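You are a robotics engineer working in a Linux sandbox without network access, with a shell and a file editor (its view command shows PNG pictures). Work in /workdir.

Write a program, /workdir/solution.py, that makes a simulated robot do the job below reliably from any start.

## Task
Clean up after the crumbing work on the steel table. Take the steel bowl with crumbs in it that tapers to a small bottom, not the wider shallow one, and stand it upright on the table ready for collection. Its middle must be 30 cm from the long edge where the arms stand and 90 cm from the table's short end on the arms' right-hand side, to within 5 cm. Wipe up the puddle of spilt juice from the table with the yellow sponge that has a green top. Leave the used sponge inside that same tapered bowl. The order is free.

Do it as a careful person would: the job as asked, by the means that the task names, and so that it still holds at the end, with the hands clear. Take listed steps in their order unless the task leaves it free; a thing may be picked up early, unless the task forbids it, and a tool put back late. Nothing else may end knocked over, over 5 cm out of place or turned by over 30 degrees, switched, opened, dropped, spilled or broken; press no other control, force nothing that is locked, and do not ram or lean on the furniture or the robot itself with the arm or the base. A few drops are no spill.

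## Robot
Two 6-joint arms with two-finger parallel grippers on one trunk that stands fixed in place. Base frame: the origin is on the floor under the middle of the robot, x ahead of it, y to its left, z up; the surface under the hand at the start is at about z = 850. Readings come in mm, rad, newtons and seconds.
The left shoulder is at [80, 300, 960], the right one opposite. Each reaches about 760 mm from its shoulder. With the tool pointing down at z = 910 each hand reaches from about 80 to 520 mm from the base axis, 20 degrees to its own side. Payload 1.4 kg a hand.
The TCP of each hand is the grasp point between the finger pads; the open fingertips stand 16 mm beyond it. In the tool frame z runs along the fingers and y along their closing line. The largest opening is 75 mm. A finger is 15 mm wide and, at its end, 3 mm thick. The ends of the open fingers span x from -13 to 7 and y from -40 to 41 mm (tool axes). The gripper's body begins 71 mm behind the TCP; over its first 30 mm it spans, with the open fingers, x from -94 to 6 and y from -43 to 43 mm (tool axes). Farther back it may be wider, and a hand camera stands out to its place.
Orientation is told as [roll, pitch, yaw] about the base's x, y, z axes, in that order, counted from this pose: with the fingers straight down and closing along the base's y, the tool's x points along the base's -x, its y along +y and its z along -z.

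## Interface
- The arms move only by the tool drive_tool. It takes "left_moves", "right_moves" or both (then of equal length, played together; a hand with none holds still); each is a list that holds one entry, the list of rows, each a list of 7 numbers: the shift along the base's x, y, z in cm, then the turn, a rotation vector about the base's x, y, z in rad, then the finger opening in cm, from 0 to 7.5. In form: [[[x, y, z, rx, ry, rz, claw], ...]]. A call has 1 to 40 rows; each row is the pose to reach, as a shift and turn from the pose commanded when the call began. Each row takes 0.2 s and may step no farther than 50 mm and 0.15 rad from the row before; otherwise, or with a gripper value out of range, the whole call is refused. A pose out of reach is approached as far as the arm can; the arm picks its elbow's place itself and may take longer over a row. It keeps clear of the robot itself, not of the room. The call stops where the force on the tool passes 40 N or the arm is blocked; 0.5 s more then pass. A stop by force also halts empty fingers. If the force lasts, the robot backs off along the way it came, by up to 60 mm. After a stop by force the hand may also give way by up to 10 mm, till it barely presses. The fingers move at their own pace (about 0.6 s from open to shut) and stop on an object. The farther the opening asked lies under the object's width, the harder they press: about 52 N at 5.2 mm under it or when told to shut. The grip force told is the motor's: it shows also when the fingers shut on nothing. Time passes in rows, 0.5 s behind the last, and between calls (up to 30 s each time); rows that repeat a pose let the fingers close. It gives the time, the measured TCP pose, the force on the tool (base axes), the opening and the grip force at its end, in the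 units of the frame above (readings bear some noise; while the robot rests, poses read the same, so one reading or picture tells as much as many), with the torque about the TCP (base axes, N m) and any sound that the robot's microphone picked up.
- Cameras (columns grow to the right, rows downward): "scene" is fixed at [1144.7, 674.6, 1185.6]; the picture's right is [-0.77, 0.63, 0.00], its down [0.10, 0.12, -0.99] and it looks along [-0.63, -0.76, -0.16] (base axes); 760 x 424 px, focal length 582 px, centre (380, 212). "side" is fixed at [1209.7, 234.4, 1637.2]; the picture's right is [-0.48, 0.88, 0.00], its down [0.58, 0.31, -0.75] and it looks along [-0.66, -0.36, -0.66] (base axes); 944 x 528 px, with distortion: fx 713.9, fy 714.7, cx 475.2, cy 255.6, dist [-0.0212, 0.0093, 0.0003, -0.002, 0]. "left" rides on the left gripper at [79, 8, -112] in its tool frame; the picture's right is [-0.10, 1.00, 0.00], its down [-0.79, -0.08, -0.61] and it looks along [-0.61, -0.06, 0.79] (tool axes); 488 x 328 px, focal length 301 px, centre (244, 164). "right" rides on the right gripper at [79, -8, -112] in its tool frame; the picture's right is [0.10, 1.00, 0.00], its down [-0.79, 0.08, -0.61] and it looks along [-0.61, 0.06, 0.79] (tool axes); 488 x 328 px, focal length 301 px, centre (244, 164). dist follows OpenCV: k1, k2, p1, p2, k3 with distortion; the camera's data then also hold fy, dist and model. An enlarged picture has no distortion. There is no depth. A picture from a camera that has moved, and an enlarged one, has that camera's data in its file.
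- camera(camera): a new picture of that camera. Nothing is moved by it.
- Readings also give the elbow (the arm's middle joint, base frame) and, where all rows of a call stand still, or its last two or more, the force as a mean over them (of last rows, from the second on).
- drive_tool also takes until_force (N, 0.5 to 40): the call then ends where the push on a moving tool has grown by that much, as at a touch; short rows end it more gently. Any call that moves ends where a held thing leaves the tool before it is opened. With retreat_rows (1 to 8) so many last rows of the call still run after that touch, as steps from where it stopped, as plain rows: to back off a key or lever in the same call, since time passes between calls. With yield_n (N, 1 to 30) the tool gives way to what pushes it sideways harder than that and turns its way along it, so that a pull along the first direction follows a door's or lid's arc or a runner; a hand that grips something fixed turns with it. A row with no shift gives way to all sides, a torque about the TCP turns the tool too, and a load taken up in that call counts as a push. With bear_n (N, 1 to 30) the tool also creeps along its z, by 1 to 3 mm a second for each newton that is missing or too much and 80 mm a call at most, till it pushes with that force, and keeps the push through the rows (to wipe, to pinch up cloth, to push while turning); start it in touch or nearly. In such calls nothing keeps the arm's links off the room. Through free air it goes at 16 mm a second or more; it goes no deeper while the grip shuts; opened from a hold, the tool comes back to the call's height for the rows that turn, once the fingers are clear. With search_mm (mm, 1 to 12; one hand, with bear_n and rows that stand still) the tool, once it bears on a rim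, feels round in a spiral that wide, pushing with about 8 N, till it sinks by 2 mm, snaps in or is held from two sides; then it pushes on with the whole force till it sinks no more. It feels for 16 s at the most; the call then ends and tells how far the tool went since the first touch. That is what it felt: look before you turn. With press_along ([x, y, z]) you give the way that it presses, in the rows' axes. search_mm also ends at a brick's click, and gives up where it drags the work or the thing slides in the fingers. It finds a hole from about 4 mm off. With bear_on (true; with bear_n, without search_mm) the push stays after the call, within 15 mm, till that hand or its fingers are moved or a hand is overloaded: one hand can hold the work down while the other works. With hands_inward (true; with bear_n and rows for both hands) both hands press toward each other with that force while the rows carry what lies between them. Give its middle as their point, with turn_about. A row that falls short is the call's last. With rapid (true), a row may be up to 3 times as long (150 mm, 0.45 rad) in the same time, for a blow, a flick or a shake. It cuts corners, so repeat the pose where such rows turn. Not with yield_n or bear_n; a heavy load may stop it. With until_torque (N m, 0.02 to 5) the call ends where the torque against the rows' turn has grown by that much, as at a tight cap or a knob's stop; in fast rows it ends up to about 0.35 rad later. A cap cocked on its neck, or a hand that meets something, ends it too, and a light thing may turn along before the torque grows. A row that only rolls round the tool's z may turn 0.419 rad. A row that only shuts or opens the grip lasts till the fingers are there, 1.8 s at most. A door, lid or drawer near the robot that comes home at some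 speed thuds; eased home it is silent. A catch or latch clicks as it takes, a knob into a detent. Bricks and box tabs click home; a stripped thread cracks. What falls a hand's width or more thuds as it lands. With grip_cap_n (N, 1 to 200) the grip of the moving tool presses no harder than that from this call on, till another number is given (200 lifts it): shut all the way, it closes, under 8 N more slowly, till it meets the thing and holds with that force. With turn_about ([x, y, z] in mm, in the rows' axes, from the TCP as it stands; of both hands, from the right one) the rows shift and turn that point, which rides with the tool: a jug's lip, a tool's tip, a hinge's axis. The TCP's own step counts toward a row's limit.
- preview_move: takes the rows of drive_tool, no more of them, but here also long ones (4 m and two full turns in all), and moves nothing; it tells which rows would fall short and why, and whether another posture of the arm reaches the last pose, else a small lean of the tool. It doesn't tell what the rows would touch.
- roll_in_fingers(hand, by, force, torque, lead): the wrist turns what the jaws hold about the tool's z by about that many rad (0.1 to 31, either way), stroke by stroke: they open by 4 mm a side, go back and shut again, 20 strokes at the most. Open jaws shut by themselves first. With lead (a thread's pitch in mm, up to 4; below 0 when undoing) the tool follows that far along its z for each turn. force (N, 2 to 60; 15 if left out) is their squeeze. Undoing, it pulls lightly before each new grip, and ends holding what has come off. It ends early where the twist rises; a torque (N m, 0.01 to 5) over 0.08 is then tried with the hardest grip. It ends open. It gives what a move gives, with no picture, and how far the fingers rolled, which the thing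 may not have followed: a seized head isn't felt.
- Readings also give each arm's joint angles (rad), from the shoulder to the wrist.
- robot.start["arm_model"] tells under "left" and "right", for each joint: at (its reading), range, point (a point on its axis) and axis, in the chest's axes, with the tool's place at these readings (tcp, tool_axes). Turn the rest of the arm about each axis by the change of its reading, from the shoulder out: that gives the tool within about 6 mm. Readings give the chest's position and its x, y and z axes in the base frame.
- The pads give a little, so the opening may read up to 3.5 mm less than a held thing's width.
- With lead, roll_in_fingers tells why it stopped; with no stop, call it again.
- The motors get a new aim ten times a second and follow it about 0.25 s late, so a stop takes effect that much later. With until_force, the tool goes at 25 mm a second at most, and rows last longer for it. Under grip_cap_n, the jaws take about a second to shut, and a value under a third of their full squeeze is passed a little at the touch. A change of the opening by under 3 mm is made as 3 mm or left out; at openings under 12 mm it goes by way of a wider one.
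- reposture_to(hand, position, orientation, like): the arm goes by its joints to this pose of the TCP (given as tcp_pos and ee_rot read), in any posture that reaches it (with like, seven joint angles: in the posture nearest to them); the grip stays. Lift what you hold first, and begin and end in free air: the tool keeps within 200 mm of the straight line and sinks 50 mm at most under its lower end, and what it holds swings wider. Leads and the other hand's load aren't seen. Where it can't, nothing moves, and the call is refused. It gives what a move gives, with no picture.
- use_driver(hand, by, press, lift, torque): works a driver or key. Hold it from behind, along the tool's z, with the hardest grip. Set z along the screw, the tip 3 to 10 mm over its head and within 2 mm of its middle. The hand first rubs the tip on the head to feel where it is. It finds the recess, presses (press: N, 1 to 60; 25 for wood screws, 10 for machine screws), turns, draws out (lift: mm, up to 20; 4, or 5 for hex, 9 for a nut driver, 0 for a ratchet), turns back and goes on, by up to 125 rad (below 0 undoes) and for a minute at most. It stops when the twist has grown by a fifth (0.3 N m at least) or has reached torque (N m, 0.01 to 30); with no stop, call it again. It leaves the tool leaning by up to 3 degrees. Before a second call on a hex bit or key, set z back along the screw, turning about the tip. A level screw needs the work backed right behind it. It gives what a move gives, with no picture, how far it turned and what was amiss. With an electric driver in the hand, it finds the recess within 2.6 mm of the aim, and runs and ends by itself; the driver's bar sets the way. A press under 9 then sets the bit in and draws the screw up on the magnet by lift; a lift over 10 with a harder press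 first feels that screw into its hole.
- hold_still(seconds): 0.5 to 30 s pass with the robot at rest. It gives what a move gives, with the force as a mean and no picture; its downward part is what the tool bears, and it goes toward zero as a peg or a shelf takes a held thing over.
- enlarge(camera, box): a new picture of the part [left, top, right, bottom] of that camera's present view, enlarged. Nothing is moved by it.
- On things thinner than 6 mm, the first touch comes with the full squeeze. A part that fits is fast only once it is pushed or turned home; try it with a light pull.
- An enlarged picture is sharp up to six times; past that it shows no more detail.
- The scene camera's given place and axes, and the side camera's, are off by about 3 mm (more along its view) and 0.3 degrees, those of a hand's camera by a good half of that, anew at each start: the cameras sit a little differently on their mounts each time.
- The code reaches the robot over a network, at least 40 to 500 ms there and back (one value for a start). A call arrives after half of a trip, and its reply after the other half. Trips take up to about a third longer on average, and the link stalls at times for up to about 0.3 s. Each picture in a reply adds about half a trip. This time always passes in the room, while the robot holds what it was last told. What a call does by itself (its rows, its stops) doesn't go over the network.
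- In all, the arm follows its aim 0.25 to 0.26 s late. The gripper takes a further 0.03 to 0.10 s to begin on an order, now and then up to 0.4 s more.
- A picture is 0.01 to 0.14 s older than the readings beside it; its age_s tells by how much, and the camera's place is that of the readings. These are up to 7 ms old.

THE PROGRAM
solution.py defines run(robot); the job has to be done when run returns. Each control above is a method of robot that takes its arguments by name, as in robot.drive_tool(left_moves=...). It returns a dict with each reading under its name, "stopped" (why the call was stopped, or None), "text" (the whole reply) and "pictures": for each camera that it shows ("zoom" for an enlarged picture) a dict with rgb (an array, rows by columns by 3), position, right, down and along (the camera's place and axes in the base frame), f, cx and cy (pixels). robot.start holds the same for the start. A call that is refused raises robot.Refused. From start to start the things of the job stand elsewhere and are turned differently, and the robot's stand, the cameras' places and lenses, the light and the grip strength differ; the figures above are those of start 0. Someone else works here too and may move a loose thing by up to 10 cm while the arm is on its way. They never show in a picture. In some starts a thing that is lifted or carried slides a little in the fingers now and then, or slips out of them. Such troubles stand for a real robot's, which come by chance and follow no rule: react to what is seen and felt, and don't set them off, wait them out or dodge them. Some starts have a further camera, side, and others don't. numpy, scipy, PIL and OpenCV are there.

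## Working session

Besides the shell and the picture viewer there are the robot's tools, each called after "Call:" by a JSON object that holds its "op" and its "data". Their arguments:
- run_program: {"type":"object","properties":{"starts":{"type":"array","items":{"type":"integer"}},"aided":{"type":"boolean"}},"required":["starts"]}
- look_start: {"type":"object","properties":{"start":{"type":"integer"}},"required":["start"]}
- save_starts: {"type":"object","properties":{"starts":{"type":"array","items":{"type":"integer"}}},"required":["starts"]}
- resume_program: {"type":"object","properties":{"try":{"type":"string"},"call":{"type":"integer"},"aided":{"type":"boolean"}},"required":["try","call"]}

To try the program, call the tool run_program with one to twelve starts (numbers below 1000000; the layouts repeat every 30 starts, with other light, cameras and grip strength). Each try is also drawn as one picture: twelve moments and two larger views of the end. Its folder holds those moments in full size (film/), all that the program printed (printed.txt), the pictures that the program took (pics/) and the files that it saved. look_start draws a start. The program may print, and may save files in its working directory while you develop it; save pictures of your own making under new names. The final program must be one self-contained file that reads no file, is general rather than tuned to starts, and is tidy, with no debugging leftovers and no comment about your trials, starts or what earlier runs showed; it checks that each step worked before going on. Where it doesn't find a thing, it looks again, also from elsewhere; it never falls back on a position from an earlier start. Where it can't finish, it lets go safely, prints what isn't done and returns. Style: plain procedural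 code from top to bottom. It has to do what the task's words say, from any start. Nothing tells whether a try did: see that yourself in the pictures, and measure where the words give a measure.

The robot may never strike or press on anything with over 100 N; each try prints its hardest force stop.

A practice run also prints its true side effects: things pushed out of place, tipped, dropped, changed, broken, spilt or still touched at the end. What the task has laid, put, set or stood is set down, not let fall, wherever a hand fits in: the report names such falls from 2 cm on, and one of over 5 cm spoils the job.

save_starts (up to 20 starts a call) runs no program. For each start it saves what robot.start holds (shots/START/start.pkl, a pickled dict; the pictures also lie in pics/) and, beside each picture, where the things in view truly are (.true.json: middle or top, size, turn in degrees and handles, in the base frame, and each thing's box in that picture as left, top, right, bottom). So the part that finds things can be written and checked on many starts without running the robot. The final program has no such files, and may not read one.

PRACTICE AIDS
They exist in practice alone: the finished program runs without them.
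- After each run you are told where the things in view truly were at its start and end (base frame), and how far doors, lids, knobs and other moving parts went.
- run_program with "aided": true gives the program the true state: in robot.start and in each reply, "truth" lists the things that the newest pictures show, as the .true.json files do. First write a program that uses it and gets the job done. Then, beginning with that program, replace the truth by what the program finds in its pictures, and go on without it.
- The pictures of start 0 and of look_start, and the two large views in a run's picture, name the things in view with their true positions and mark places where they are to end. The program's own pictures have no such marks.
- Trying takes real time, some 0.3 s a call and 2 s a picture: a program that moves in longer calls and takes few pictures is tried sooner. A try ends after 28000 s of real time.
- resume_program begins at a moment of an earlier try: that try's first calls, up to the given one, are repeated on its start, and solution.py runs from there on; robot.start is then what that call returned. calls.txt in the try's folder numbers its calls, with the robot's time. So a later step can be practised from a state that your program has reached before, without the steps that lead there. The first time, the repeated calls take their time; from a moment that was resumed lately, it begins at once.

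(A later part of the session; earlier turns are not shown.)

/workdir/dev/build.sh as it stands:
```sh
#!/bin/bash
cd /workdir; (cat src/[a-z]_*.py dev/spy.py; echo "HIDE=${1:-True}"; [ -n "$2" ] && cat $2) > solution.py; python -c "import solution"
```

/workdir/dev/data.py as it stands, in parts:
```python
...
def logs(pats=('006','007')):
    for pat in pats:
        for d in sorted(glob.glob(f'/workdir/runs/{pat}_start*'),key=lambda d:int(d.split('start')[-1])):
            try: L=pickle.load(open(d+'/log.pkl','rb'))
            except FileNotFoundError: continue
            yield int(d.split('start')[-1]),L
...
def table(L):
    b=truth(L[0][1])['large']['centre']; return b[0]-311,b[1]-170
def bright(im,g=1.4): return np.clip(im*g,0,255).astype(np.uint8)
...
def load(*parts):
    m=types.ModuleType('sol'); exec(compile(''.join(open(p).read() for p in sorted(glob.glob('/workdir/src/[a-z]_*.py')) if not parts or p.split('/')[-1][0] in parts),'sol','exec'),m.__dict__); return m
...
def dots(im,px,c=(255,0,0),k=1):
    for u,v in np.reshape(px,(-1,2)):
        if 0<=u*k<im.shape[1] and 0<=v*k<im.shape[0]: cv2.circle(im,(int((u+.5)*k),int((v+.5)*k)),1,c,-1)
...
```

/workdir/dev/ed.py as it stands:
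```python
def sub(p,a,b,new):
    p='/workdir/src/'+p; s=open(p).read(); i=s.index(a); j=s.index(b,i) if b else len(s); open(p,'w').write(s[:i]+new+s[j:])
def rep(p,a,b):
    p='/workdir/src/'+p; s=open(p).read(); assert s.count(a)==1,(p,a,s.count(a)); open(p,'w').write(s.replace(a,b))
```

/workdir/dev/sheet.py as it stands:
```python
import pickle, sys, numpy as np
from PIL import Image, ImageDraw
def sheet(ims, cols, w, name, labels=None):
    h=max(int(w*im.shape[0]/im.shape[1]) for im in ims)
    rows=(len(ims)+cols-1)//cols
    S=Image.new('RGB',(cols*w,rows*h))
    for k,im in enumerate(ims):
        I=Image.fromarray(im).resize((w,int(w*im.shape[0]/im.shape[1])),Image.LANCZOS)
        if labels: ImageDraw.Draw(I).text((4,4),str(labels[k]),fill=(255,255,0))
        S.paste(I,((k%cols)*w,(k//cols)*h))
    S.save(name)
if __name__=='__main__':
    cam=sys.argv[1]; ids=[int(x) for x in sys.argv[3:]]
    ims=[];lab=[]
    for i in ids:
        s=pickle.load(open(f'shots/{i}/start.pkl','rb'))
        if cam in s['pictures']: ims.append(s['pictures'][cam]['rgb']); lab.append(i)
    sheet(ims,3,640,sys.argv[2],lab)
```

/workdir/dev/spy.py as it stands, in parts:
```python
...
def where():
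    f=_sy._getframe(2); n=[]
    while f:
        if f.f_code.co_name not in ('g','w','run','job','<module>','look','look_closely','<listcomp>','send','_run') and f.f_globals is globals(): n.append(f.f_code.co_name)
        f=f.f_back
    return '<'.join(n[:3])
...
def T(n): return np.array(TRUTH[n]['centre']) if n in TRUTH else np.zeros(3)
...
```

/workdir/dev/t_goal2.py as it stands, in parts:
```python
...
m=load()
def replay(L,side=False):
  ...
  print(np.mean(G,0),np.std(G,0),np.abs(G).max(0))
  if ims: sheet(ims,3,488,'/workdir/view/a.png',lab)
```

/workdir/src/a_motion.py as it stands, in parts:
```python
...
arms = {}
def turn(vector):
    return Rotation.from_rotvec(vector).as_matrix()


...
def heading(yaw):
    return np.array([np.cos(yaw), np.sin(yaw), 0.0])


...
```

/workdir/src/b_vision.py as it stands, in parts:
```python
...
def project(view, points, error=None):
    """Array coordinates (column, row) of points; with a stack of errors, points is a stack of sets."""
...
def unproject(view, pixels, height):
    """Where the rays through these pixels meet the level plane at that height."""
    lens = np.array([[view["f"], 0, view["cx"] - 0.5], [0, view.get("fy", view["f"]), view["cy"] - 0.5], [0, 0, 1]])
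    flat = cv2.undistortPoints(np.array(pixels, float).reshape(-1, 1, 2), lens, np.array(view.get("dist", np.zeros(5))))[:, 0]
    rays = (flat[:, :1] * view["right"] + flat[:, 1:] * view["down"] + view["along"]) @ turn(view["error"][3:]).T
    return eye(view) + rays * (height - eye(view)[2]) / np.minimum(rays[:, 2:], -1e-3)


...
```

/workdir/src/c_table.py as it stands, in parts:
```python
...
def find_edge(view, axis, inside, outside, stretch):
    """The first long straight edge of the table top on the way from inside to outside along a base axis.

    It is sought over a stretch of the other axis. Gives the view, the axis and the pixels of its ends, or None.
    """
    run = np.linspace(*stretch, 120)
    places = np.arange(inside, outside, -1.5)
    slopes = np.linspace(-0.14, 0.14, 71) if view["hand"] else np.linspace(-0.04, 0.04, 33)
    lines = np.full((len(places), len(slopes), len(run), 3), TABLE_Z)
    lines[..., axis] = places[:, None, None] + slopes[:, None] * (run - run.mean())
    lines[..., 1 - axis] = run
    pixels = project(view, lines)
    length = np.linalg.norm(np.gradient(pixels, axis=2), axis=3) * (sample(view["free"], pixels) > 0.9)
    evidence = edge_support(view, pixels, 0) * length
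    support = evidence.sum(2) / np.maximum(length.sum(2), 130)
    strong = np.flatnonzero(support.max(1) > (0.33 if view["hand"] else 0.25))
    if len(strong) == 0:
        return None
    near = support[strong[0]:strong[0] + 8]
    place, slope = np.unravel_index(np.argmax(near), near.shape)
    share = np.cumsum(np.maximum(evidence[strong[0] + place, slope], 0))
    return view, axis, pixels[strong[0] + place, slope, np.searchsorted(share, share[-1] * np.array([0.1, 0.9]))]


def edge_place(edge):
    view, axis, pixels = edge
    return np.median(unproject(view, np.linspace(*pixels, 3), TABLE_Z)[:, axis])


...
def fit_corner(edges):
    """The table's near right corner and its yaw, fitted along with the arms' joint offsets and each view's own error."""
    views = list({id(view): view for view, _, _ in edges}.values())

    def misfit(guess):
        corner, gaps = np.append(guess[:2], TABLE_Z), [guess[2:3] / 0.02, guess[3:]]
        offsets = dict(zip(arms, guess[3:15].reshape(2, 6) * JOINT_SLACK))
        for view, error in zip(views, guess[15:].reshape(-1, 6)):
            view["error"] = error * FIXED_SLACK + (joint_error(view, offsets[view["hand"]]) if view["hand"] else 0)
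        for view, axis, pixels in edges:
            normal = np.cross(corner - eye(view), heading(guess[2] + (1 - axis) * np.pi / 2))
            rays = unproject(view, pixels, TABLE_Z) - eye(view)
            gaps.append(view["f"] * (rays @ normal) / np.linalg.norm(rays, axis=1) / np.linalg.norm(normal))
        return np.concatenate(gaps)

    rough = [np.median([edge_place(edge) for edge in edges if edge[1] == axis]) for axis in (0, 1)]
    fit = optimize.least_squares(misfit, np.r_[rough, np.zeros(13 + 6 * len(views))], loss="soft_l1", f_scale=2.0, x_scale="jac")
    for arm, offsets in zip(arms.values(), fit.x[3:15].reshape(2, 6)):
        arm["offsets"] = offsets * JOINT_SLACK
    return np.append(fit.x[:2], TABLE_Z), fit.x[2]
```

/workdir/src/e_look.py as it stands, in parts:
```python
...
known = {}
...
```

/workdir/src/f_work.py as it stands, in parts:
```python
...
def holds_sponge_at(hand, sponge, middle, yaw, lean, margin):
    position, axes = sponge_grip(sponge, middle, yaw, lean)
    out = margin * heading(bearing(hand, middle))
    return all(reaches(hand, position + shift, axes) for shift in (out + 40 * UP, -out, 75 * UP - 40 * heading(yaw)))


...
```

Call:
{"op": "run_program", "data": {"starts": [45,19,0,32,35,37,39,40,41,42,44,48], "aided": true}}

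```text
start 45: the program ran to its end; ended at 46 s after 26 calls; force stops 0; side effects: sponge was laid on the spill, not wiped over it; picture: runs/015_start45/film.png
truly, at the start (base frame, mm): tapered steel bowl middle [672.0, -122.0, 880.0], turned -143.0 degrees; steel table top [930.0, 150.0, 850.0], turned -90.0 degrees; sponge middle [370.0, 70.0, 866.0]; wiping rag middle [400.0, -620.0, 855.0], its own corners [[365.0, -692.0, 852.0], [336.0, -674.0, 851.0], [331.0, -649.0, 860.0], [409.0, -697.0, 851.0]], 30% lying open; large shallow steel bowl middle [641.0, -530.0, 875.0], turned -90.0 degrees
truly, at the end (base frame, mm): tapered steel bowl middle [672.0, -122.0, 880.0], turned -143.0 degrees; steel table top [930.0, 150.0, 850.0], turned -90.0 degrees; sponge middle [370.0, 70.0, 866.0]; wiping rag middle [400.0, -620.0, 855.0], its own corners [[365.0, -692.0, 852.0], [336.0, -674.0, 851.0], [331.0, -649.0, 860.0], [409.0, -697.0, 851.0]], 30% lying open; large shallow steel bowl middle [641.0, -530.0, 875.0], turned -90.0 degrees
Not done: wiping up the puddle, leaving the sponge in the bowl, standing the bowl in its place cpu 8s stops 0

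start 19: the program ran to its end; ended at 40 s after 26 calls; force stops 0; side effects: sponge was laid on the spill, not wiped over it; picture: runs/015_start19/film.png
truly, at the start (base frame, mm): tapered steel bowl middle [651.0, -230.0, 880.0], turned -30.0 degrees; steel table top [930.0, 50.0, 850.0], turned -90.0 degrees; sponge middle [404.0, -160.0, 866.0]; large shallow steel bowl middle [641.0, -630.0, 875.0], turned -90.0 degrees; wiping rag middle [400.0, -720.0, 855.0], its own corners [[365.0, -792.0, 852.0], [336.0, -774.0, 851.0], [331.0, -749.0, 860.0], [409.0, -797.0, 851.0]], 30% lying open
truly, at the end (base frame, mm): tapered steel bowl middle [651.0, -230.0, 880.0], turned -30.0 degrees; steel table top [930.0, 50.0, 850.0], turned -90.0 degrees; sponge middle [404.0, -160.0, 866.0]; wiping rag middle [400.0, -720.0, 855.0], its own corners [[365.0, -792.0, 852.0], [336.0, -774.0, 851.0], [331.0, -749.0, 860.0], [409.0, -797.0, 851.0]], 30% lying open; large shallow steel bowl middle [641.0, -630.0, 875.0], turned -90.0 degrees
Not done: wiping up the puddle, leaving the sponge in the bowl, standing the bowl in its place cpu 8s stops 0

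start 0: the program ran to its end; ended at 43 s after 26 calls; force stops 0; side effects: sponge was laid on the spill, not wiped over it; picture: runs/015_start0/film.png
truly, at the start (base frame, mm): tapered steel bowl middle [721.0, -169.0, 880.0], turned -132.0 degrees; sponge middle [431.0, 92.0, 866.0]; wiping rag middle [450.0, -670.0, 855.0], its own corners [[415.0, -742.0, 852.0], [386.0, -724.0, 851.0], [381.0, -699.0, 860.0], [459.0, -747.0, 851.0]], 30% lying open; large shallow steel bowl middle [691.0, -580.0, 875.0], turned -90.0 degrees
truly, at the end (base frame, mm): tapered steel bowl middle [721.0, -169.0, 880.0], turned -132.0 degrees; sponge middle [431.0, 92.0, 866.0]; wiping rag middle [450.0, -670.0, 855.0], its own corners [[415.0, -742.0, 852.0], [386.0, -724.0, 851.0], [381.0, -699.0, 860.0], [459.0, -747.0, 851.0]], 30% lying open
Not done: wiping up the puddle, leaving the sponge in the bowl, standing the bowl in its place cpu 9s stops 0

start 32: the program ran to its end; ended at 39 s after 26 calls; force stops 0; side effects: sponge was laid on the spill, not wiped over it; picture: runs/015_start32/film.png
truly, at the start (base frame, mm): tapered steel bowl middle [673.0, -166.0, 880.0], turned 79.0 degrees; steel table top [930.0, 100.0, 850.0], turned -90.0 degrees; sponge middle [425.0, 31.0, 866.0]; wiping rag middle [400.0, -670.0, 855.0], its own corners [[365.0, -742.0, 852.0], [336.0, -724.0, 851.0], [331.0, -699.0, 860.0], [409.0, -747.0, 851.0]], 30% lying open; large shallow steel bowl middle [641.0, -580.0, 875.0], turned -90.0 degrees
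truly, at the end (base frame, mm): tapered steel bowl middle [673.0, -166.0, 880.0], turned 79.0 degrees; steel table top [930.0, 100.0, 850.0], turned -90.0 degrees; sponge middle [425.0, 31.0, 866.0]; wiping rag middle [400.0, -670.0, 855.0], its own corners [[365.0, -742.0, 852.0], [336.0, -724.0, 851.0], [331.0, -699.0, 860.0], [409.0, -747.0, 851.0]], 30% lying open; large shallow steel bowl middle [641.0, -580.0, 875.0], turned -90.0 degrees
Not done: wiping up the puddle, leaving the sponge in the bowl, standing the bowl in its place cpu 7s stops 0

start 35: the program ran to its end; ended at 43 s after 26 calls; force stops 0; side effects: sponge was laid on the spill, not wiped over it; picture: runs/015_start35/film.png
truly, at the start (base frame, mm): tapered steel bowl middle [617.0, -119.0, 880.0], turned 173.0 degrees; steel table top [880.0, 150.0, 850.0], turned -90.0 degrees; sponge middle [374.0, 131.0, 866.0]; large shallow steel bowl middle [591.0, -530.0, 875.0], turned -90.0 degrees; wiping rag middle [350.0, -620.0, 855.0], its own corners [[315.0, -692.0, 852.0], [286.0, -674.0, 851.0], [281.0, -649.0, 860.0], [359.0, -697.0, 851.0]], 30% lying open
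truly, at the end (base frame, mm): tapered steel bowl middle [617.0, -119.0, 880.0], turned 173.0 degrees; steel table top [880.0, 150.0, 850.0], turned -90.0 degrees; sponge middle [374.0, 131.0, 866.0]; wiping rag middle [350.0, -620.0, 855.0], its own corners [[315.0, -692.0, 852.0], [286.0, -674.0, 851.0], [281.0, -649.0, 860.0], [359.0, -697.0, 851.0]], 30% lying open; large shallow steel bowl middle [591.0, -530.0, 875.0], turned -90.0 degrees
Not done: wiping up the puddle, leaving the sponge in the bowl, standing the bowl in its place cpu 9s stops 0

start 37: the program ran to its end; ended at 46 s after 26 calls; force stops 0; side effects: sponge was laid on the spill, not wiped over it; picture: runs/015_start37/film.png
truly, at the start (base frame, mm): tapered steel bowl middle [629.0, -196.0, 880.0], turned -6.0 degrees; steel table top [880.0, 100.0, 850.0], turned -90.0 degrees; sponge middle [315.0, -92.0, 866.0]; large shallow steel bowl middle [591.0, -580.0, 875.0], turned -90.0 degrees; wiping rag middle [350.0, -670.0, 855.0], its own corners [[315.0, -742.0, 852.0], [286.0, -724.0, 851.0], [281.0, -699.0, 860.0], [359.0, -747.0, 851.0]], 30% lying open
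truly, at the end (base frame, mm): tapered steel bowl middle [629.0, -196.0, 880.0], turned -6.0 degrees; steel table top [880.0, 100.0, 850.0], turned -90.0 degrees; sponge middle [315.0, -92.0, 866.0]; wiping rag middle [350.0, -670.0, 855.0], its own corners [[315.0, -742.0, 852.0], [286.0, -724.0, 851.0], [281.0, -699.0, 860.0], [359.0, -747.0, 851.0]], 30% lying open; large shallow steel bowl middle [591.0, -580.0, 875.0], turned -90.0 degrees
Not done: wiping up the puddle, leaving the sponge in the bowl, standing the bowl in its place cpu 8s stops 0

start 39: the program ran to its end; ended at 51 s after 27 calls; force stops 0; side effects: sponge was laid on the spill, not wiped over it; picture: runs/015_start39/film.png
truly, at the start (base frame, mm): tapered steel bowl middle [678.0, -163.0, 880.0], turned 26.0 degrees; steel table top [930.0, 100.0, 850.0], turned -90.0 degrees; sponge middle [371.0, -30.0, 866.0]; wiping rag middle [400.0, -670.0, 855.0], its own corners [[365.0, -742.0, 852.0], [336.0, -724.0, 851.0], [331.0, -699.0, 860.0], [409.0, -747.0, 851.0]], 30% lying open; large shallow steel bowl middle [641.0, -580.0, 875.0], turned -90.0 degrees
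truly, at the end (base frame, mm): tapered steel bowl middle [678.0, -163.0, 880.0], turned 26.0 degrees; steel table top [930.0, 100.0, 850.0], turned -90.0 degrees; sponge middle [371.0, -30.0, 866.0]; wiping rag middle [400.0, -670.0, 855.0], its own corners [[365.0, -742.0, 852.0], [336.0, -724.0, 851.0], [331.0, -699.0, 860.0], [409.0, -747.0, 851.0]], 30% lying open; large shallow steel bowl middle [641.0, -580.0, 875.0], turned -90.0 degrees
Not done: wiping up the puddle, leaving the sponge in the bowl, standing the bowl in its place cpu 9s stops 0

start 40: the program ran to its end; ended at 43 s after 26 calls; force stops 0; side effects: sponge was laid on the spill, not wiped over it; picture: runs/015_start40/film.png
truly, at the start (base frame, mm): tapered steel bowl middle [676.0, -166.0, 880.0], turned -57.0 degrees; steel table top [930.0, 100.0, 850.0], turned -90.0 degrees; sponge middle [400.0, -91.0, 866.0]; wiping rag middle [400.0, -670.0, 855.0], its own corners [[365.0, -742.0, 852.0], [336.0, -724.0, 851.0], [331.0, -699.0, 860.0], [409.0, -747.0, 851.0]], 30% lying open; large shallow steel bowl middle [641.0, -580.0, 875.0], turned -90.0 degrees
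truly, at the end (base frame, mm): tapered steel bowl middle [676.0, -166.0, 880.0], turned -57.0 degrees; steel table top [930.0, 100.0, 850.0], turned -90.0 degrees; sponge middle [400.0, -91.0, 866.0]; wiping rag middle [400.0, -670.0, 855.0], its own corners [[365.0, -742.0, 852.0], [336.0, -724.0, 851.0], [331.0, -699.0, 860.0], [409.0, -747.0, 851.0]], 30% lying open; large shallow steel bowl middle [641.0, -580.0, 875.0], turned -90.0 degrees
Not done: wiping up the puddle, leaving the sponge in the bowl, standing the bowl in its place cpu 8s stops 0

start 41: the program ran to its end; ended at 56 s after 26 calls; force stops 0; side effects: sponge was laid on the spill, not wiped over it; picture: runs/015_start41/film.png
truly, at the start (base frame, mm): tapered steel bowl middle [659.0, -177.0, 880.0], turned 70.0 degrees; steel table top [930.0, 100.0, 850.0], turned -90.0 degrees; sponge middle [402.0, 57.0, 866.0]; large shallow steel bowl middle [641.0, -580.0, 875.0], turned -90.0 degrees; wiping rag middle [400.0, -670.0, 855.0], its own corners [[365.0, -742.0, 852.0], [336.0, -724.0, 851.0], [331.0, -699.0, 860.0], [409.0, -747.0, 851.0]], 30% lying open
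truly, at the end (base frame, mm): tapered steel bowl middle [659.0, -177.0, 880.0], turned 70.0 degrees; steel table top [930.0, 100.0, 850.0], turned -90.0 degrees; sponge middle [402.0, 57.0, 866.0]; wiping rag middle [400.0, -670.0, 855.0], its own corners [[365.0, -742.0, 852.0], [336.0, -724.0, 851.0], [331.0, -699.0, 860.0], [409.0, -747.0, 851.0]], 30% lying open; large shallow steel bowl middle [641.0, -580.0, 875.0], turned -90.0 degrees
Not done: wiping up the puddle, leaving the sponge in the bowl, standing the bowl in its place cpu 11s stops 0

start 42: the program ran to its end; ended at 41 s after 26 calls; force stops 0; side effects: sponge was laid on the spill, not wiped over it; picture: runs/015_start42/film.png
truly, at the start (base frame, mm): tapered steel bowl middle [664.0, -129.0, 880.0], turned 63.0 degrees; steel table top [930.0, 150.0, 850.0], turned -90.0 degrees; sponge middle [401.0, -48.0, 866.0]; wiping rag middle [400.0, -620.0, 855.0], its own corners [[365.0, -692.0, 852.0], [336.0, -674.0, 851.0], [331.0, -649.0, 860.0], [409.0, -697.0, 851.0]], 30% lying open; large shallow steel bowl middle [641.0, -530.0, 875.0], turned -90.0 degrees
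truly, at the end (base frame, mm): tapered steel bowl middle [664.0, -129.0, 880.0], turned 63.0 degrees; steel table top [930.0, 150.0, 850.0], turned -90.0 degrees; sponge middle [401.0, -48.0, 866.0]; wiping rag middle [400.0, -620.0, 855.0], its own corners [[365.0, -692.0, 852.0], [336.0, -674.0, 851.0], [331.0, -649.0, 860.0], [409.0, -697.0, 851.0]], 30% lying open; large shallow steel bowl middle [641.0, -530.0, 875.0], turned -90.0 degrees
Not done: wiping up the puddle, leaving the sponge in the bowl, standing the bowl in its place cpu 9s stops 0

start 44: the program ran to its end; ended at 39 s after 26 calls; force stops 0; side effects: sponge was laid on the spill, not wiped over it; picture: runs/015_start44/film.png
truly, at the start (base frame, mm): tapered steel bowl middle [662.0, -179.0, 880.0], turned -32.0 degrees; steel table top [930.0, 100.0, 850.0], turned -90.0 degrees; sponge middle [376.0, 68.0, 866.0]; wiping rag middle [400.0, -670.0, 855.0], its own corners [[365.0, -742.0, 852.0], [336.0, -724.0, 851.0], [331.0, -699.0, 860.0], [409.0, -747.0, 851.0]], 30% lying open; large shallow steel bowl middle [641.0, -580.0, 875.0], turned -90.0 degrees
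truly, at the end (base frame, mm): tapered steel bowl middle [662.0, -179.0, 880.0], turned -32.0 degrees; steel table top [930.0, 100.0, 850.0], turned -90.0 degrees; sponge middle [376.0, 68.0, 866.0]; wiping rag middle [400.0, -670.0, 855.0], its own corners [[365.0, -742.0, 852.0], [336.0, -724.0, 851.0], [331.0, -699.0, 860.0], [409.0, -747.0, 851.0]], 30% lying open; large shallow steel bowl middle [641.0, -580.0, 875.0], turned -90.0 degrees
Not done: wiping up the puddle, leaving the sponge in the bowl, standing the bowl in its place cpu 7s stops 0

start 48: the program ran to its end; ended at 51 s after 26 calls; force stops 0; side effects: sponge was laid on the spill, not wiped over it; picture: runs/015_start48/film.png
truly, at the start (base frame, mm): tapered steel bowl middle [677.0, -215.0, 880.0], turned 93.0 degrees; sponge middle [363.0, 74.0, 866.0]; large shallow steel bowl middle [641.0, -630.0, 875.0], turned -90.0 degrees; wiping rag middle [400.0, -720.0, 855.0], its own corners [[365.0, -792.0, 852.0], [336.0, -774.0, 851.0], [331.0, -749.0, 860.0], [409.0, -797.0, 851.0]], 30% lying open
truly, at the end (base frame, mm): tapered steel bowl middle [677.0, -215.0, 880.0], turned 93.0 degrees; sponge middle [363.0, 74.0, 866.0]; wiping rag middle [400.0, -720.0, 855.0], its own corners [[365.0, -792.0, 852.0], [336.0, -774.0, 851.0], [331.0, -749.0, 860.0], [409.0, -797.0, 851.0]], 30% lying open; large shallow steel bowl middle [641.0, -630.0, 875.0], turned -90.0 degrees
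Not done: wiping up the puddle, leaving the sponge in the bowl, standing the bowl in its place cpu 9s stops 0
```

```bash
cd /workdir/dev; cat > t_goal3.py <<'E'
from t_goal2 import *
import os
from scipy import optimize
D=[];ims=[];lab=[]
for st,L in logs(['015']):
    E,R=table(L); allends=[]
    fe=m.find_edge
    def spy(v,a,*r):
        e=fe(v,a,*r)
        if a==1: allends.append((v,e))
        return e
    m.find_edge=spy; t0=time.time(); ed,raw=replay(L); m.find_edge=fe; g=m.known['goal'][:2]-(E+300,R+900)
    print(st,[round(m.edge_place(e)-R) if e else None for v,e in allends],[round(m.edge_place(e)-E) for e in ed if e[1]==0],'goal',g,'off',np.degrees(m.arms['right']['offsets']),round(time.time()-t0,1))
    for v,e in allends:
        im=bright(v['rgb'],1.3).copy()
        for q in ed+[e]:
            if q and q[0] is v: dots(im,np.linspace(*q[2],25),k=1)
        ims.append(im); lab.append(str(st))
    D.append((st,E,R,ed,{h:a['home'] for h,a in m.arms.items()}))
    for e in ed: e[0].pop('edges',0)
pickle.dump(D,open('/tmp/g3.pkl','wb'))
sheet(ims[:30],5,320,'/workdir/view/a.png',lab[:30])
E
python t_goal3.py
```

```text
0 [1, 1, 1, 1, 2] [-4, -6, -2, -1, -1, -1, 0, -1] goal [-4.2  1.9] off [ 0.1 -0.1 -0.9 -2.8 -1.   1.2] 4.4
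19 [-13, None, -12, -13, None] [-1, -1, -2, -2, -2, -2] goal [ -1.6 -12.9] off [ 0.8  1.1  1.2  2.  -1.8 -0.7] 3.0
32 [-5, -5, None, None, -5] [0, 3, -2, -3, -3, -3] goal [ 1.3 -5.9] off [ 0.   0.2 -0.7  0.1 -0.6  0.6] 2.5
35 [-1, -1, 0, 0, 0] [0, -2, 2, 3, 3, 2, 3] goal [-1.1  0.3] off [ 0.  -0.1  0.7 -1.1  2.   3. ] 4.7
37 [-5, -5, None, None, -4] [0, 2, -1, -1, -2, -1] goal [ 1.  -5.5] off [0.2 0.3 0.7 1.4 0.5 1.6] 3.3
39 [0, 0, None, None, 1] [-10, -13, -4, -3, -2, -3] goal [-10.6   2.4] off [ 0.5  0.   0.4  0.6 -1.9 -0.7] 3.4
40 [-5, -5, None, None, -4] [-3, -4, 1, 3, 3, 2] goal [-2.3 -3.4] off [ 0.2 -0.3  0.8 -0.9 -0.2 -1.3] 2.9
41 [1, 1, 1, 1, 2] [5, 6, 4, 4, 4, 4, 3, 4] goal [5.3 0.7] off [-0.2  0.5 -1.  -4.4 -0.2 -1.3] 5.7
42 [None, -1, 0, 0, 0] [2, 1, 4, 5, 5, 5] goal [1.7 0.3] off [ 0.1  0.5  0.5 -1.8  1.7  3.2] 3.9
44 [0, 0, None, None, 0] [-1, -2, 1, 2, 2, 2] goal [-1.3  0.6] off [ 0.1  0.2 -0.   0.2 -0.4 -1. ] 2.7
45 [None, -5, -5, -5, -5] [4, 4, 3, 2, 2, 3] goal [ 3.7 -5.2] off [ 0.   0.3 -0.4 -0.4  2.   0.4] 3.3
48 [6, 5, 6, 6, 7] [4, 6, 3, 2, 2, 2, 2, 2] goal [4.8 5.3] off [-0.3 -0.1 -1.2 -4.5  0.3  2.5] 4.4
```

View /workdir/view/a.png

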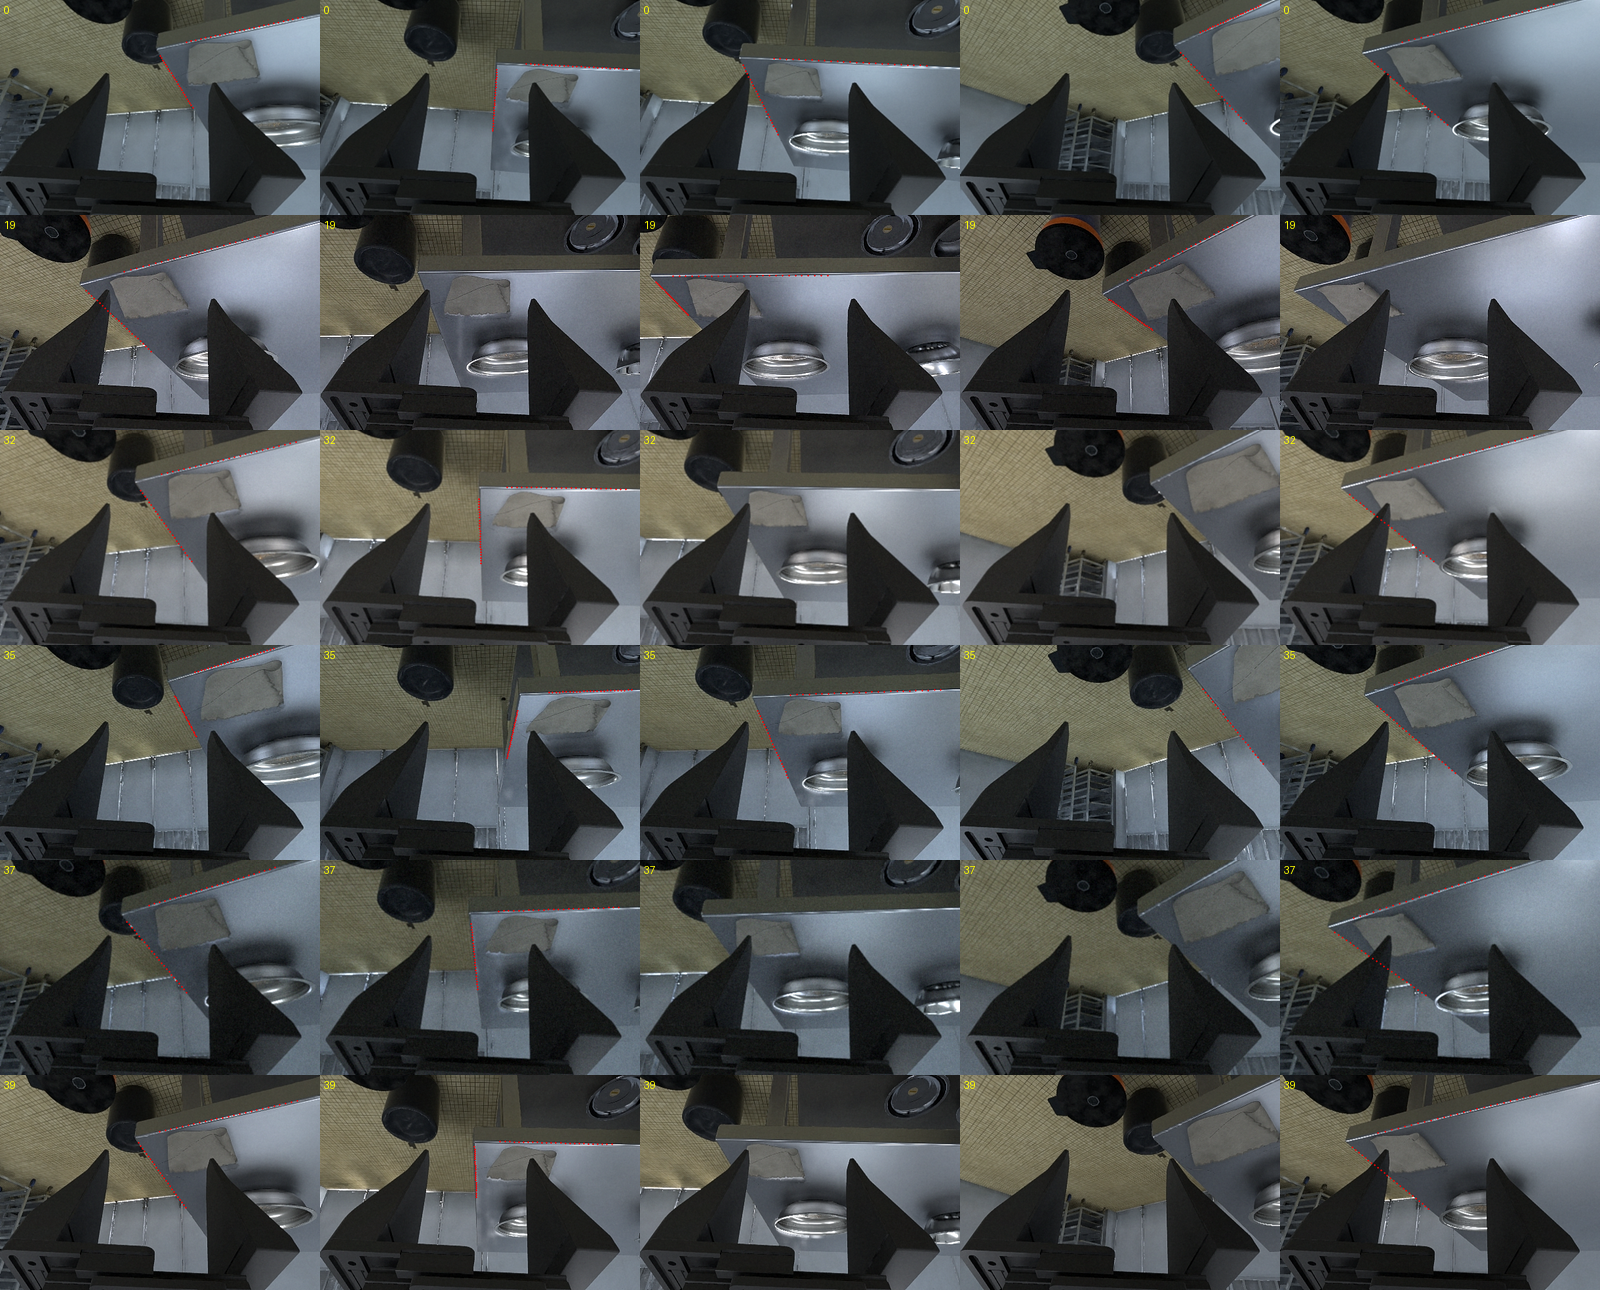

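```bash
cd /workdir/dev; cat > t_goal4.py <<'E'
from data import *
from scipy import optimize
m=load(); D=pickle.load(open('/tmp/g3.pkl','rb')); ls=optimize.least_squares
def plain(f,x,**k): return ls(f,x,**k)
def two(f,x,**k):
    r=ls(f,x,**k); return ls(f,r.x,**dict(k,loss='cauchy'))
rng=np.random.default_rng(1)
for name,fn in (('soft',plain),('two',two)):
  m.optimize=types.SimpleNamespace(least_squares=fn)
  for bad in (None,0,1,-1):
    G=[];O=[]
    for st,E,R,ed,home in D:
        for h in home: m.arms[h]={'home':home[h],'offsets':np.zeros(6)}
        ed=list(ed); n=sum(e[1]==1 for e in ed)
        for e in ed: e[0]['error']=np.zeros(6)
        if bad is not None:
            i=bad%n; v,a,px=ed[i]; p=m.unproject(v,px,850); p[:,1]-=np.where(p[:,0]==p[:,0].min(),22,15); ed[i]=(v,a,m.project(v,p))
        c,yaw=m.fit_corner(ed); G.append((c+m.turn([0,0,yaw])@[300,900,0])[:2]-(E+300,R+900)); O.append(np.degrees(m.arms['right']['offsets']))
    G=np.array(G); O=np.array(O)
    if bad is None: O0=O
    print(name,bad,G[:,0].round().astype(int),G[:,1].round().astype(int),np.abs(O-O0).max(0))
E
time python t_goal4.py
```

```text
soft None [ -4  -2   1  -1   1 -11  -2   5   2  -1   4   5] [  2 -13  -6   0  -6   2  -3   1   0   1  -5   5] [0. 0. 0. 0. 0. 0.]
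soft 0 [-3  1  3  0  3 -9 -1  6 -1  0  0  6] [ -2 -26 -14  -3 -12  -6 -11  -4  -6  -7 -10   1] [0.4 0.5 3.9 4.1 0.9 0.6]
soft 1 [ -9  -2  -5  -5  -4 -17  -9   1   1  -8   3   0] [ -2 -14 -16  -6 -19  -9 -14  -4  -2  -9  -8  -3] [0.5 1.6 4.8 4.9 1.8 0.8]
soft -1 [-1 -1  4  1  3 -8  1  9  5  2  8  8] [ -3 -24 -10  -1  -6  -1  -7  -4  -5  -3 -12   3] [0.5 0.9 2.1 2.9 1.3 0.7]
two None [ -4  -2   1  -1   1 -11   0   5   2  -1   4   5] [  2 -13  -6   0  -6   2  -5   1   0   1  -5   5] [0. 0. 0. 0. 0. 0.]
two 0 [ -4   0   2  -1   2 -10   1   6  -1   0   0   5] [  1 -23 -10  -1  -8  -1  -7  -1  -2  -3  -6   3] [0.3 0.6 1.2 1.7 0.9 0.5]
two 1 [ -8  -2  -3  -4  -3 -17  -7   1   2  -6   3   1] [  0 -13  -9  -3 -14  -8 -15  -1  -1  -5  -6   0] [0.5 1.7 3.2 3.7 1.9 0.7]
two -1 [ -1  -1   4   1   3 -10   1   6   4  -1   7   8] [ -2 -19 -10  -2  -6   2  -5  -1  -3   0 -11   2] [0.4 1.  1.9 2.5 1.3 0.8]
real	3m57.695s
user	6m30.484s
sys	0m0.146s
```

```bash
cd /workdir/dev; cat > t_goal5.py <<'E'
from data import *
from scipy import optimize
m=load(); D=pickle.load(open('/tmp/g3.pkl','rb')); ls=optimize.least_squares; F=[]
def plain(f,x,**k): F.append(ls(f,x,**k)); return F[-1]
m.optimize=types.SimpleNamespace(least_squares=plain)
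for bad in (None,0,1):
    for st,E,R,ed,home in D:
        for h in home: m.arms[h]={'home':home[h],'offsets':np.zeros(6)}
        ed=list(ed); n=sum(e[1]==1 for e in ed)
        for e in ed: e[0]['error']=np.zeros(6)
        if bad is not None:
            i=bad%n; v,a,px=ed[i]; p=m.unproject(v,px,850); p[:,1]-=np.where(p[:,0]==p[:,0].min(),22,15); ed[i]=(v,a,m.project(v,p))
        t0=time.time(); c,yaw=m.fit_corner(ed); r=F[-1]
        views=list({id(e[0]):e[0] for e in ed}.values())
        res=r.fun[-2*len(ed):].reshape(-1,2)
        print(bad,st,'cost %.1f'%r.cost,r.nfev,'%.1fs'%(time.time()-t0),'own',np.linalg.norm(r.x[15:].reshape(-1,6),axis=1),'res',np.abs(res).max(1)[:n],np.abs(res).max(1)[n:].max().round(1))
E
OMP_NUM_THREADS=1 OPENBLAS_NUM_THREADS=1 python t_goal5.py
```

```text
None 0 cost 3.0 16 2.3s own [0.5 0.4 0.5 0.3 0.6 0.5 0.3 0.5] res [0.2 0.6 0.3 0.1 0.4] 0.4
None 19 cost 2.3 15 1.2s own [0.4 0.8 0.4 0.5 0.1 0.5] res [0.1 0.5 0.2] 0.4
None 32 cost 1.6 9 0.8s own [0.2 0.4 0.7 0.5 0.1 0.4] res [0.  0.5 0.3] 0.4
None 35 cost 4.2 18 2.8s own [0.4 0.6 0.6 0.3 0.6 0.2 0.  0.9] res [0.1 0.8 0.7 0.3 0.4] 0.6
None 37 cost 3.6 17 1.6s own [0.6 0.6 1.  0.1 0.2 0.7] res [0.4 1.  0.7] 0.4
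None 39 cost 4.2 17 1.6s own [0.4 0.2 0.9 0.9 0.2 0.6] res [0.2 0.4 0.6] 0.6
None 40 cost 5.9 12 1.0s own [0.6 0.5 0.5 3.2 0.1 0.4] res [0.3 0.7 0.5] 0.4
None 41 cost 4.7 22 3.5s own [0.6 0.5 1.2 0.8 0.9 0.6 0.1 0.8] res [0.2 0.8 0.3 0.6 0.5] 0.3
None 42 cost 5.3 19 2.3s own [0.8 1.2 0.  0.7 0.2 0.1 0.8] res [1.3 0.4 0.  0.7] 0.6
None 44 cost 1.9 10 0.9s own [0.3 0.4 0.7 0.8 0.1 0.3] res [0.1 0.6 0.6] 0.3
None 45 cost 3.0 13 1.5s own [0.7 0.3 0.6 1.1 0.1 0.  0.6] res [1.  0.  0.2 0.5] 0.5
None 48 cost 4.9 16 2.3s own [0.6 0.7 0.5 0.7 1.  0.6 0.2 0.6] res [0.3 1.1 0.5 0.5 0.4] 0.4
0 0 cost 17.5 23 3.8s own [6.4 0.7 0.6 0.4 0.9 0.5 0.3 0.5] res [2.7 0.8 0.1 0.4 0.3] 0.4
0 19 cost 8.4 16 1.5s own [2.8 1.6 0.7 0.3 0.1 0.8] res [1.4 0.3 0.5] 0.6
0 32 cost 11.5 15 1.5s own [4.3 1.  1.6 0.6 0.1 0.4] res [1.5 0.8 0.7] 0.5
0 35 cost 18.7 17 2.6s own [5.9 1.  0.8 0.2 0.7 0.2 0.  1. ] res [3.1 1.  0.6 0.1 0.2] 0.7
0 37 cost 13.5 20 1.9s own [4.2 1.1 1.6 0.2 0.2 0.8] res [1.7 1.2 0.4] 0.5
0 39 cost 13.9 18 1.7s own [4.3 1.3 1.3 1.  0.2 0.8] res [1.6 0.9 0.4] 0.7
0 40 cost 17.6 13 1.1s own [5.  1.7 0.9 3.3 0.1 0.6] res [1.7 1.1 0.3] 0.6
0 41 cost 19.6 18 2.5s own [6.9 0.7 1.3 0.8 1.2 0.7 0.1 0.6] res [2.3 1.  0.3 0.9 0.3] 0.4
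0 42 cost 10.8 15 1.6s own [3.9 1.4 1.3 0.5 0.1 0.1 0.8] res [0.5 0.3 0.8 0.4] 0.7
0 44 cost 11.7 15 1.3s own [4.4 1.2 1.4 0.9 0.2 0.3] res [1.6 1.  0.4] 0.4
0 45 cost 9.4 19 2.0s own [3.7 1.  0.8 0.9 0.3 0.1 0.8] res [0.8 0.5 0.7 0.3] 0.4
0 48 cost 18.0 16 2.2s own [6.4 1.  0.8 0.3 1.5 0.7 0.1 0.5] res [1.9 1.2 0.3 0.2 0.6] 0.4
1 0 cost 9.3 16 2.3s own [0.4 3.1 0.8 1.  0.3 0.8 0.2 0.5] res [0.3 1.  0.3 0.7 0.2] 0.5
1 19 cost 6.7 18 1.5s own [0.8 1.8 0.6 0.5 0.1 0.8] res [0.3 2.3 0.1] 0.5
1 32 cost 8.7 15 1.3s own [1.8 2.7 0.5 0.3 0.2 0.4] res [0.9 0.9 0.3] 0.4
1 35 cost 9.3 21 3.3s own [0.5 3.  1.1 0.8 0.5 0.4 0.1 0.8] res [0.3 1.1 0.6 0.5 0.2] 0.5
1 37 cost 7.2 16 1.5s own [1.6 2.1 0.6 0.3 0.1 0.8] res [0.5 0.5 0.4] 0.5
1 39 cost 9.8 18 1.7s own [1.7 1.6 0.5 0.7 0.2 0.5] res [1.1 1.3 0.1] 0.4
1 40 cost 8.4 14 1.1s own [1.6 1.4 0.1 2.7 0.1 0.3] res [0.8 0.9 0.1] 0.4
1 41 cost 11.1 24 3.9s own [0.4 3.3 1.5 1.1 0.6 0.3 0.1 1. ] res [0.4 1.2 0.4 1.2 0.2] 0.5
1 42 cost 16.0 18 2.3s own [0.9 5.2 0.8 1.  0.2 0.1 0.8] res [1.5 1.7 0.3 0.5] 0.6
1 44 cost 7.4 16 1.3s own [1.8 2.3 0.5 0.5 0.1 0.2] res [1.  0.7 0.1] 0.4
1 45 cost 13.5 12 1.3s own [0.8 5.3 0.3 1.7 0.1 0.  0.6] res [1.2 1.5 0.3 0.4] 0.6
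1 48 cost 9.2 17 2.4s own [0.5 3.  1.1 0.4 0.7 0.3 0.2 0.8] res [0.6 0.6 0.3 0.2 0.1] 0.4
```

```bash
cd /workdir/dev; python - <<'E'
from ed import *
rep('c_table.py','''    for arm, offsets in zip(arms.values(), fit.x[3:15].reshape(2, 6)):''','''    strain = np.linalg.norm(fit.x[15:].reshape(-1, 6), axis=1)
    others = [edge for edge in edges if edge[0] is not views[np.argmax(strain)]]
    if strain.max() > 2.2 and all(sum(edge[1] == axis for edge in others) > 1 for axis in (0, 1)):
        return fit_corner(others)
    for arm, offsets in zip(arms.values(), fit.x[3:15].reshape(2, 6)):''')
rep('c_table.py','''    """The table's near right corner and its yaw, fitted along with the arms' joint offsets and each view's own error."""
''','''    """The table's near right corner and its yaw, fitted along with the arms' joint offsets and each view's own error.

    A view that doesn't square with the others is left out.
    """
''')
rep('c_table.py','np.linspace(-0.14, 0.14, 71)','np.linspace(-0.18, 0.18, 91)')
E
export OMP_NUM_THREADS=1 OPENBLAS_NUM_THREADS=1; python t_goal3.py; sed -i "s/for name,fn in (('soft',plain),('two',two))/for name,fn in (('soft',plain),)/" t_goal4.py; python t_goal4.py
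```

```text
0 [1, 1, 1, 1, 2] [-4, -6, -2, -1, -1, -1, 0, -1] goal [-4.2  1.9] off [ 0.1 -0.1 -0.9 -2.8 -1.   1.2] 5.2
19 [-13, None, -12, -13, None] [-1, -1, -2, -2, -2, -2] goal [ -1.6 -12.9] off [ 0.8  1.1  1.2  2.  -1.8 -0.7] 3.9
32 [-5, -5, None, None, -5] [0, 3, -2, -3, -3, -3] goal [ 1.3 -5.9] off [ 0.   0.2 -0.7  0.1 -0.6  0.6] 3.2
35 [-1, -1, 0, 0, 0] [0, -2, 2, 3, 3, 2, 3] goal [-1.1  0.3] off [ 0.  -0.1  0.7 -1.1  2.   3. ] 5.5
37 [-5, -5, None, None, -4] [0, 2, -1, -1, -2, -1] goal [ 1.  -5.5] off [0.2 0.3 0.7 1.4 0.5 1.6] 4.3
39 [0, 0, None, None, 1] [-10, -13, -4, -3, -2, -3] goal [-10.6   2.4] off [ 0.5  0.   0.4  0.6 -1.9 -0.7] 4.6
40 [-7, -7, None, None, -7] [2, 5, 5, 5, 5] goal [ 3.  -6.8] off [ 0.3  0.2  0.7 -1.4 -0.  -0.9] 4.4
41 [1, 1, 1, 1, 2] [5, 6, 4, 4, 4, 4, 3, 4] goal [5.3 0.7] off [-0.2  0.5 -1.  -4.4 -0.2 -1.3] 6.2
42 [None, -1, 0, 0, 0] [2, 1, 4, 5, 5, 5] goal [1.7 0.3] off [ 0.1  0.5  0.5 -1.8  1.7  3.2] 4.9
44 [0, 0, None, None, 0] [-1, -2, 1, 2, 2, 2] goal [-1.3  0.6] off [ 0.1  0.2 -0.   0.2 -0.4 -1. ] 3.3
45 [None, -5, -5, -5, -5] [4, 4, 3, 2, 2, 3] goal [ 3.7 -5.2] off [ 0.   0.3 -0.4 -0.4  2.   0.4] 3.0
48 [4, 4, 5, 4, 5] [5, 7, 4, 3, 3, 3, 3, 3] goal [5.8 4. ] off [-0.2 -0.  -1.1 -4.8  0.4  2.6] 4.3
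soft None [ -4  -2   1  -1   1 -11   3   5   2  -1   4   6] [  2 -13  -6   0  -6   2  -7   1   0   1  -5   4] [0. 0. 0. 0. 0. 0.]
soft 0 [ -4  -2   1  -1   1 -11   3   5  -1  -1   1   6] [  3 -13  -5   1  -4   3  -5   1  -2   1  -6   4] [0.2 0.1 0.4 0.5 1.  0.2]
soft 1 [ -6  -2   0  -3  -4 -17  -4   3   1  -3   4   3] [  2 -14  -7  -1 -19  -9 -17   0   0  -1  -6   1] [0.5 1.6 3.1 3.8 1.8 0.8]
soft -1 [-5 -1  4 -2  3 -8  1  5 -1  2  3  5] [  2 -11 -10   2  -6  -1  -5   0   4  -3  -6   5] [0.3 0.6 2.  2.4 1.3 0.7]
```

```bash
cd /workdir; cat > dev/shift.py <<'E'

_ts=take_sponge; _c=[0]
def take_sponge(robot,hand,yaw,lean):
    _c[0]+=1
    if _c[0]==1:
        a=abs(T('sponge')[0])*1.7; s=known['sponge']; s['middle']=s['middle']+100*heading(a); print('SHIFT',np.degrees(a)%360,s['middle'])
        if not holds_sponge_at(hand,s,s['middle'],yaw,lean,0): s['middle']=s['middle']-200*heading(a); print('SHIFT back',s['middle'])
    return _ts(robot,hand,yaw,lean)
_sv=search_views
def search_views(robot,likely=()):
    for c,v in _sv(robot,likely):
        if v['hand'] or int(abs(T('large')[1])/50)%2: yield c,v
E
dev/build.sh True dev/shift.py
```

```text
(no output)
```

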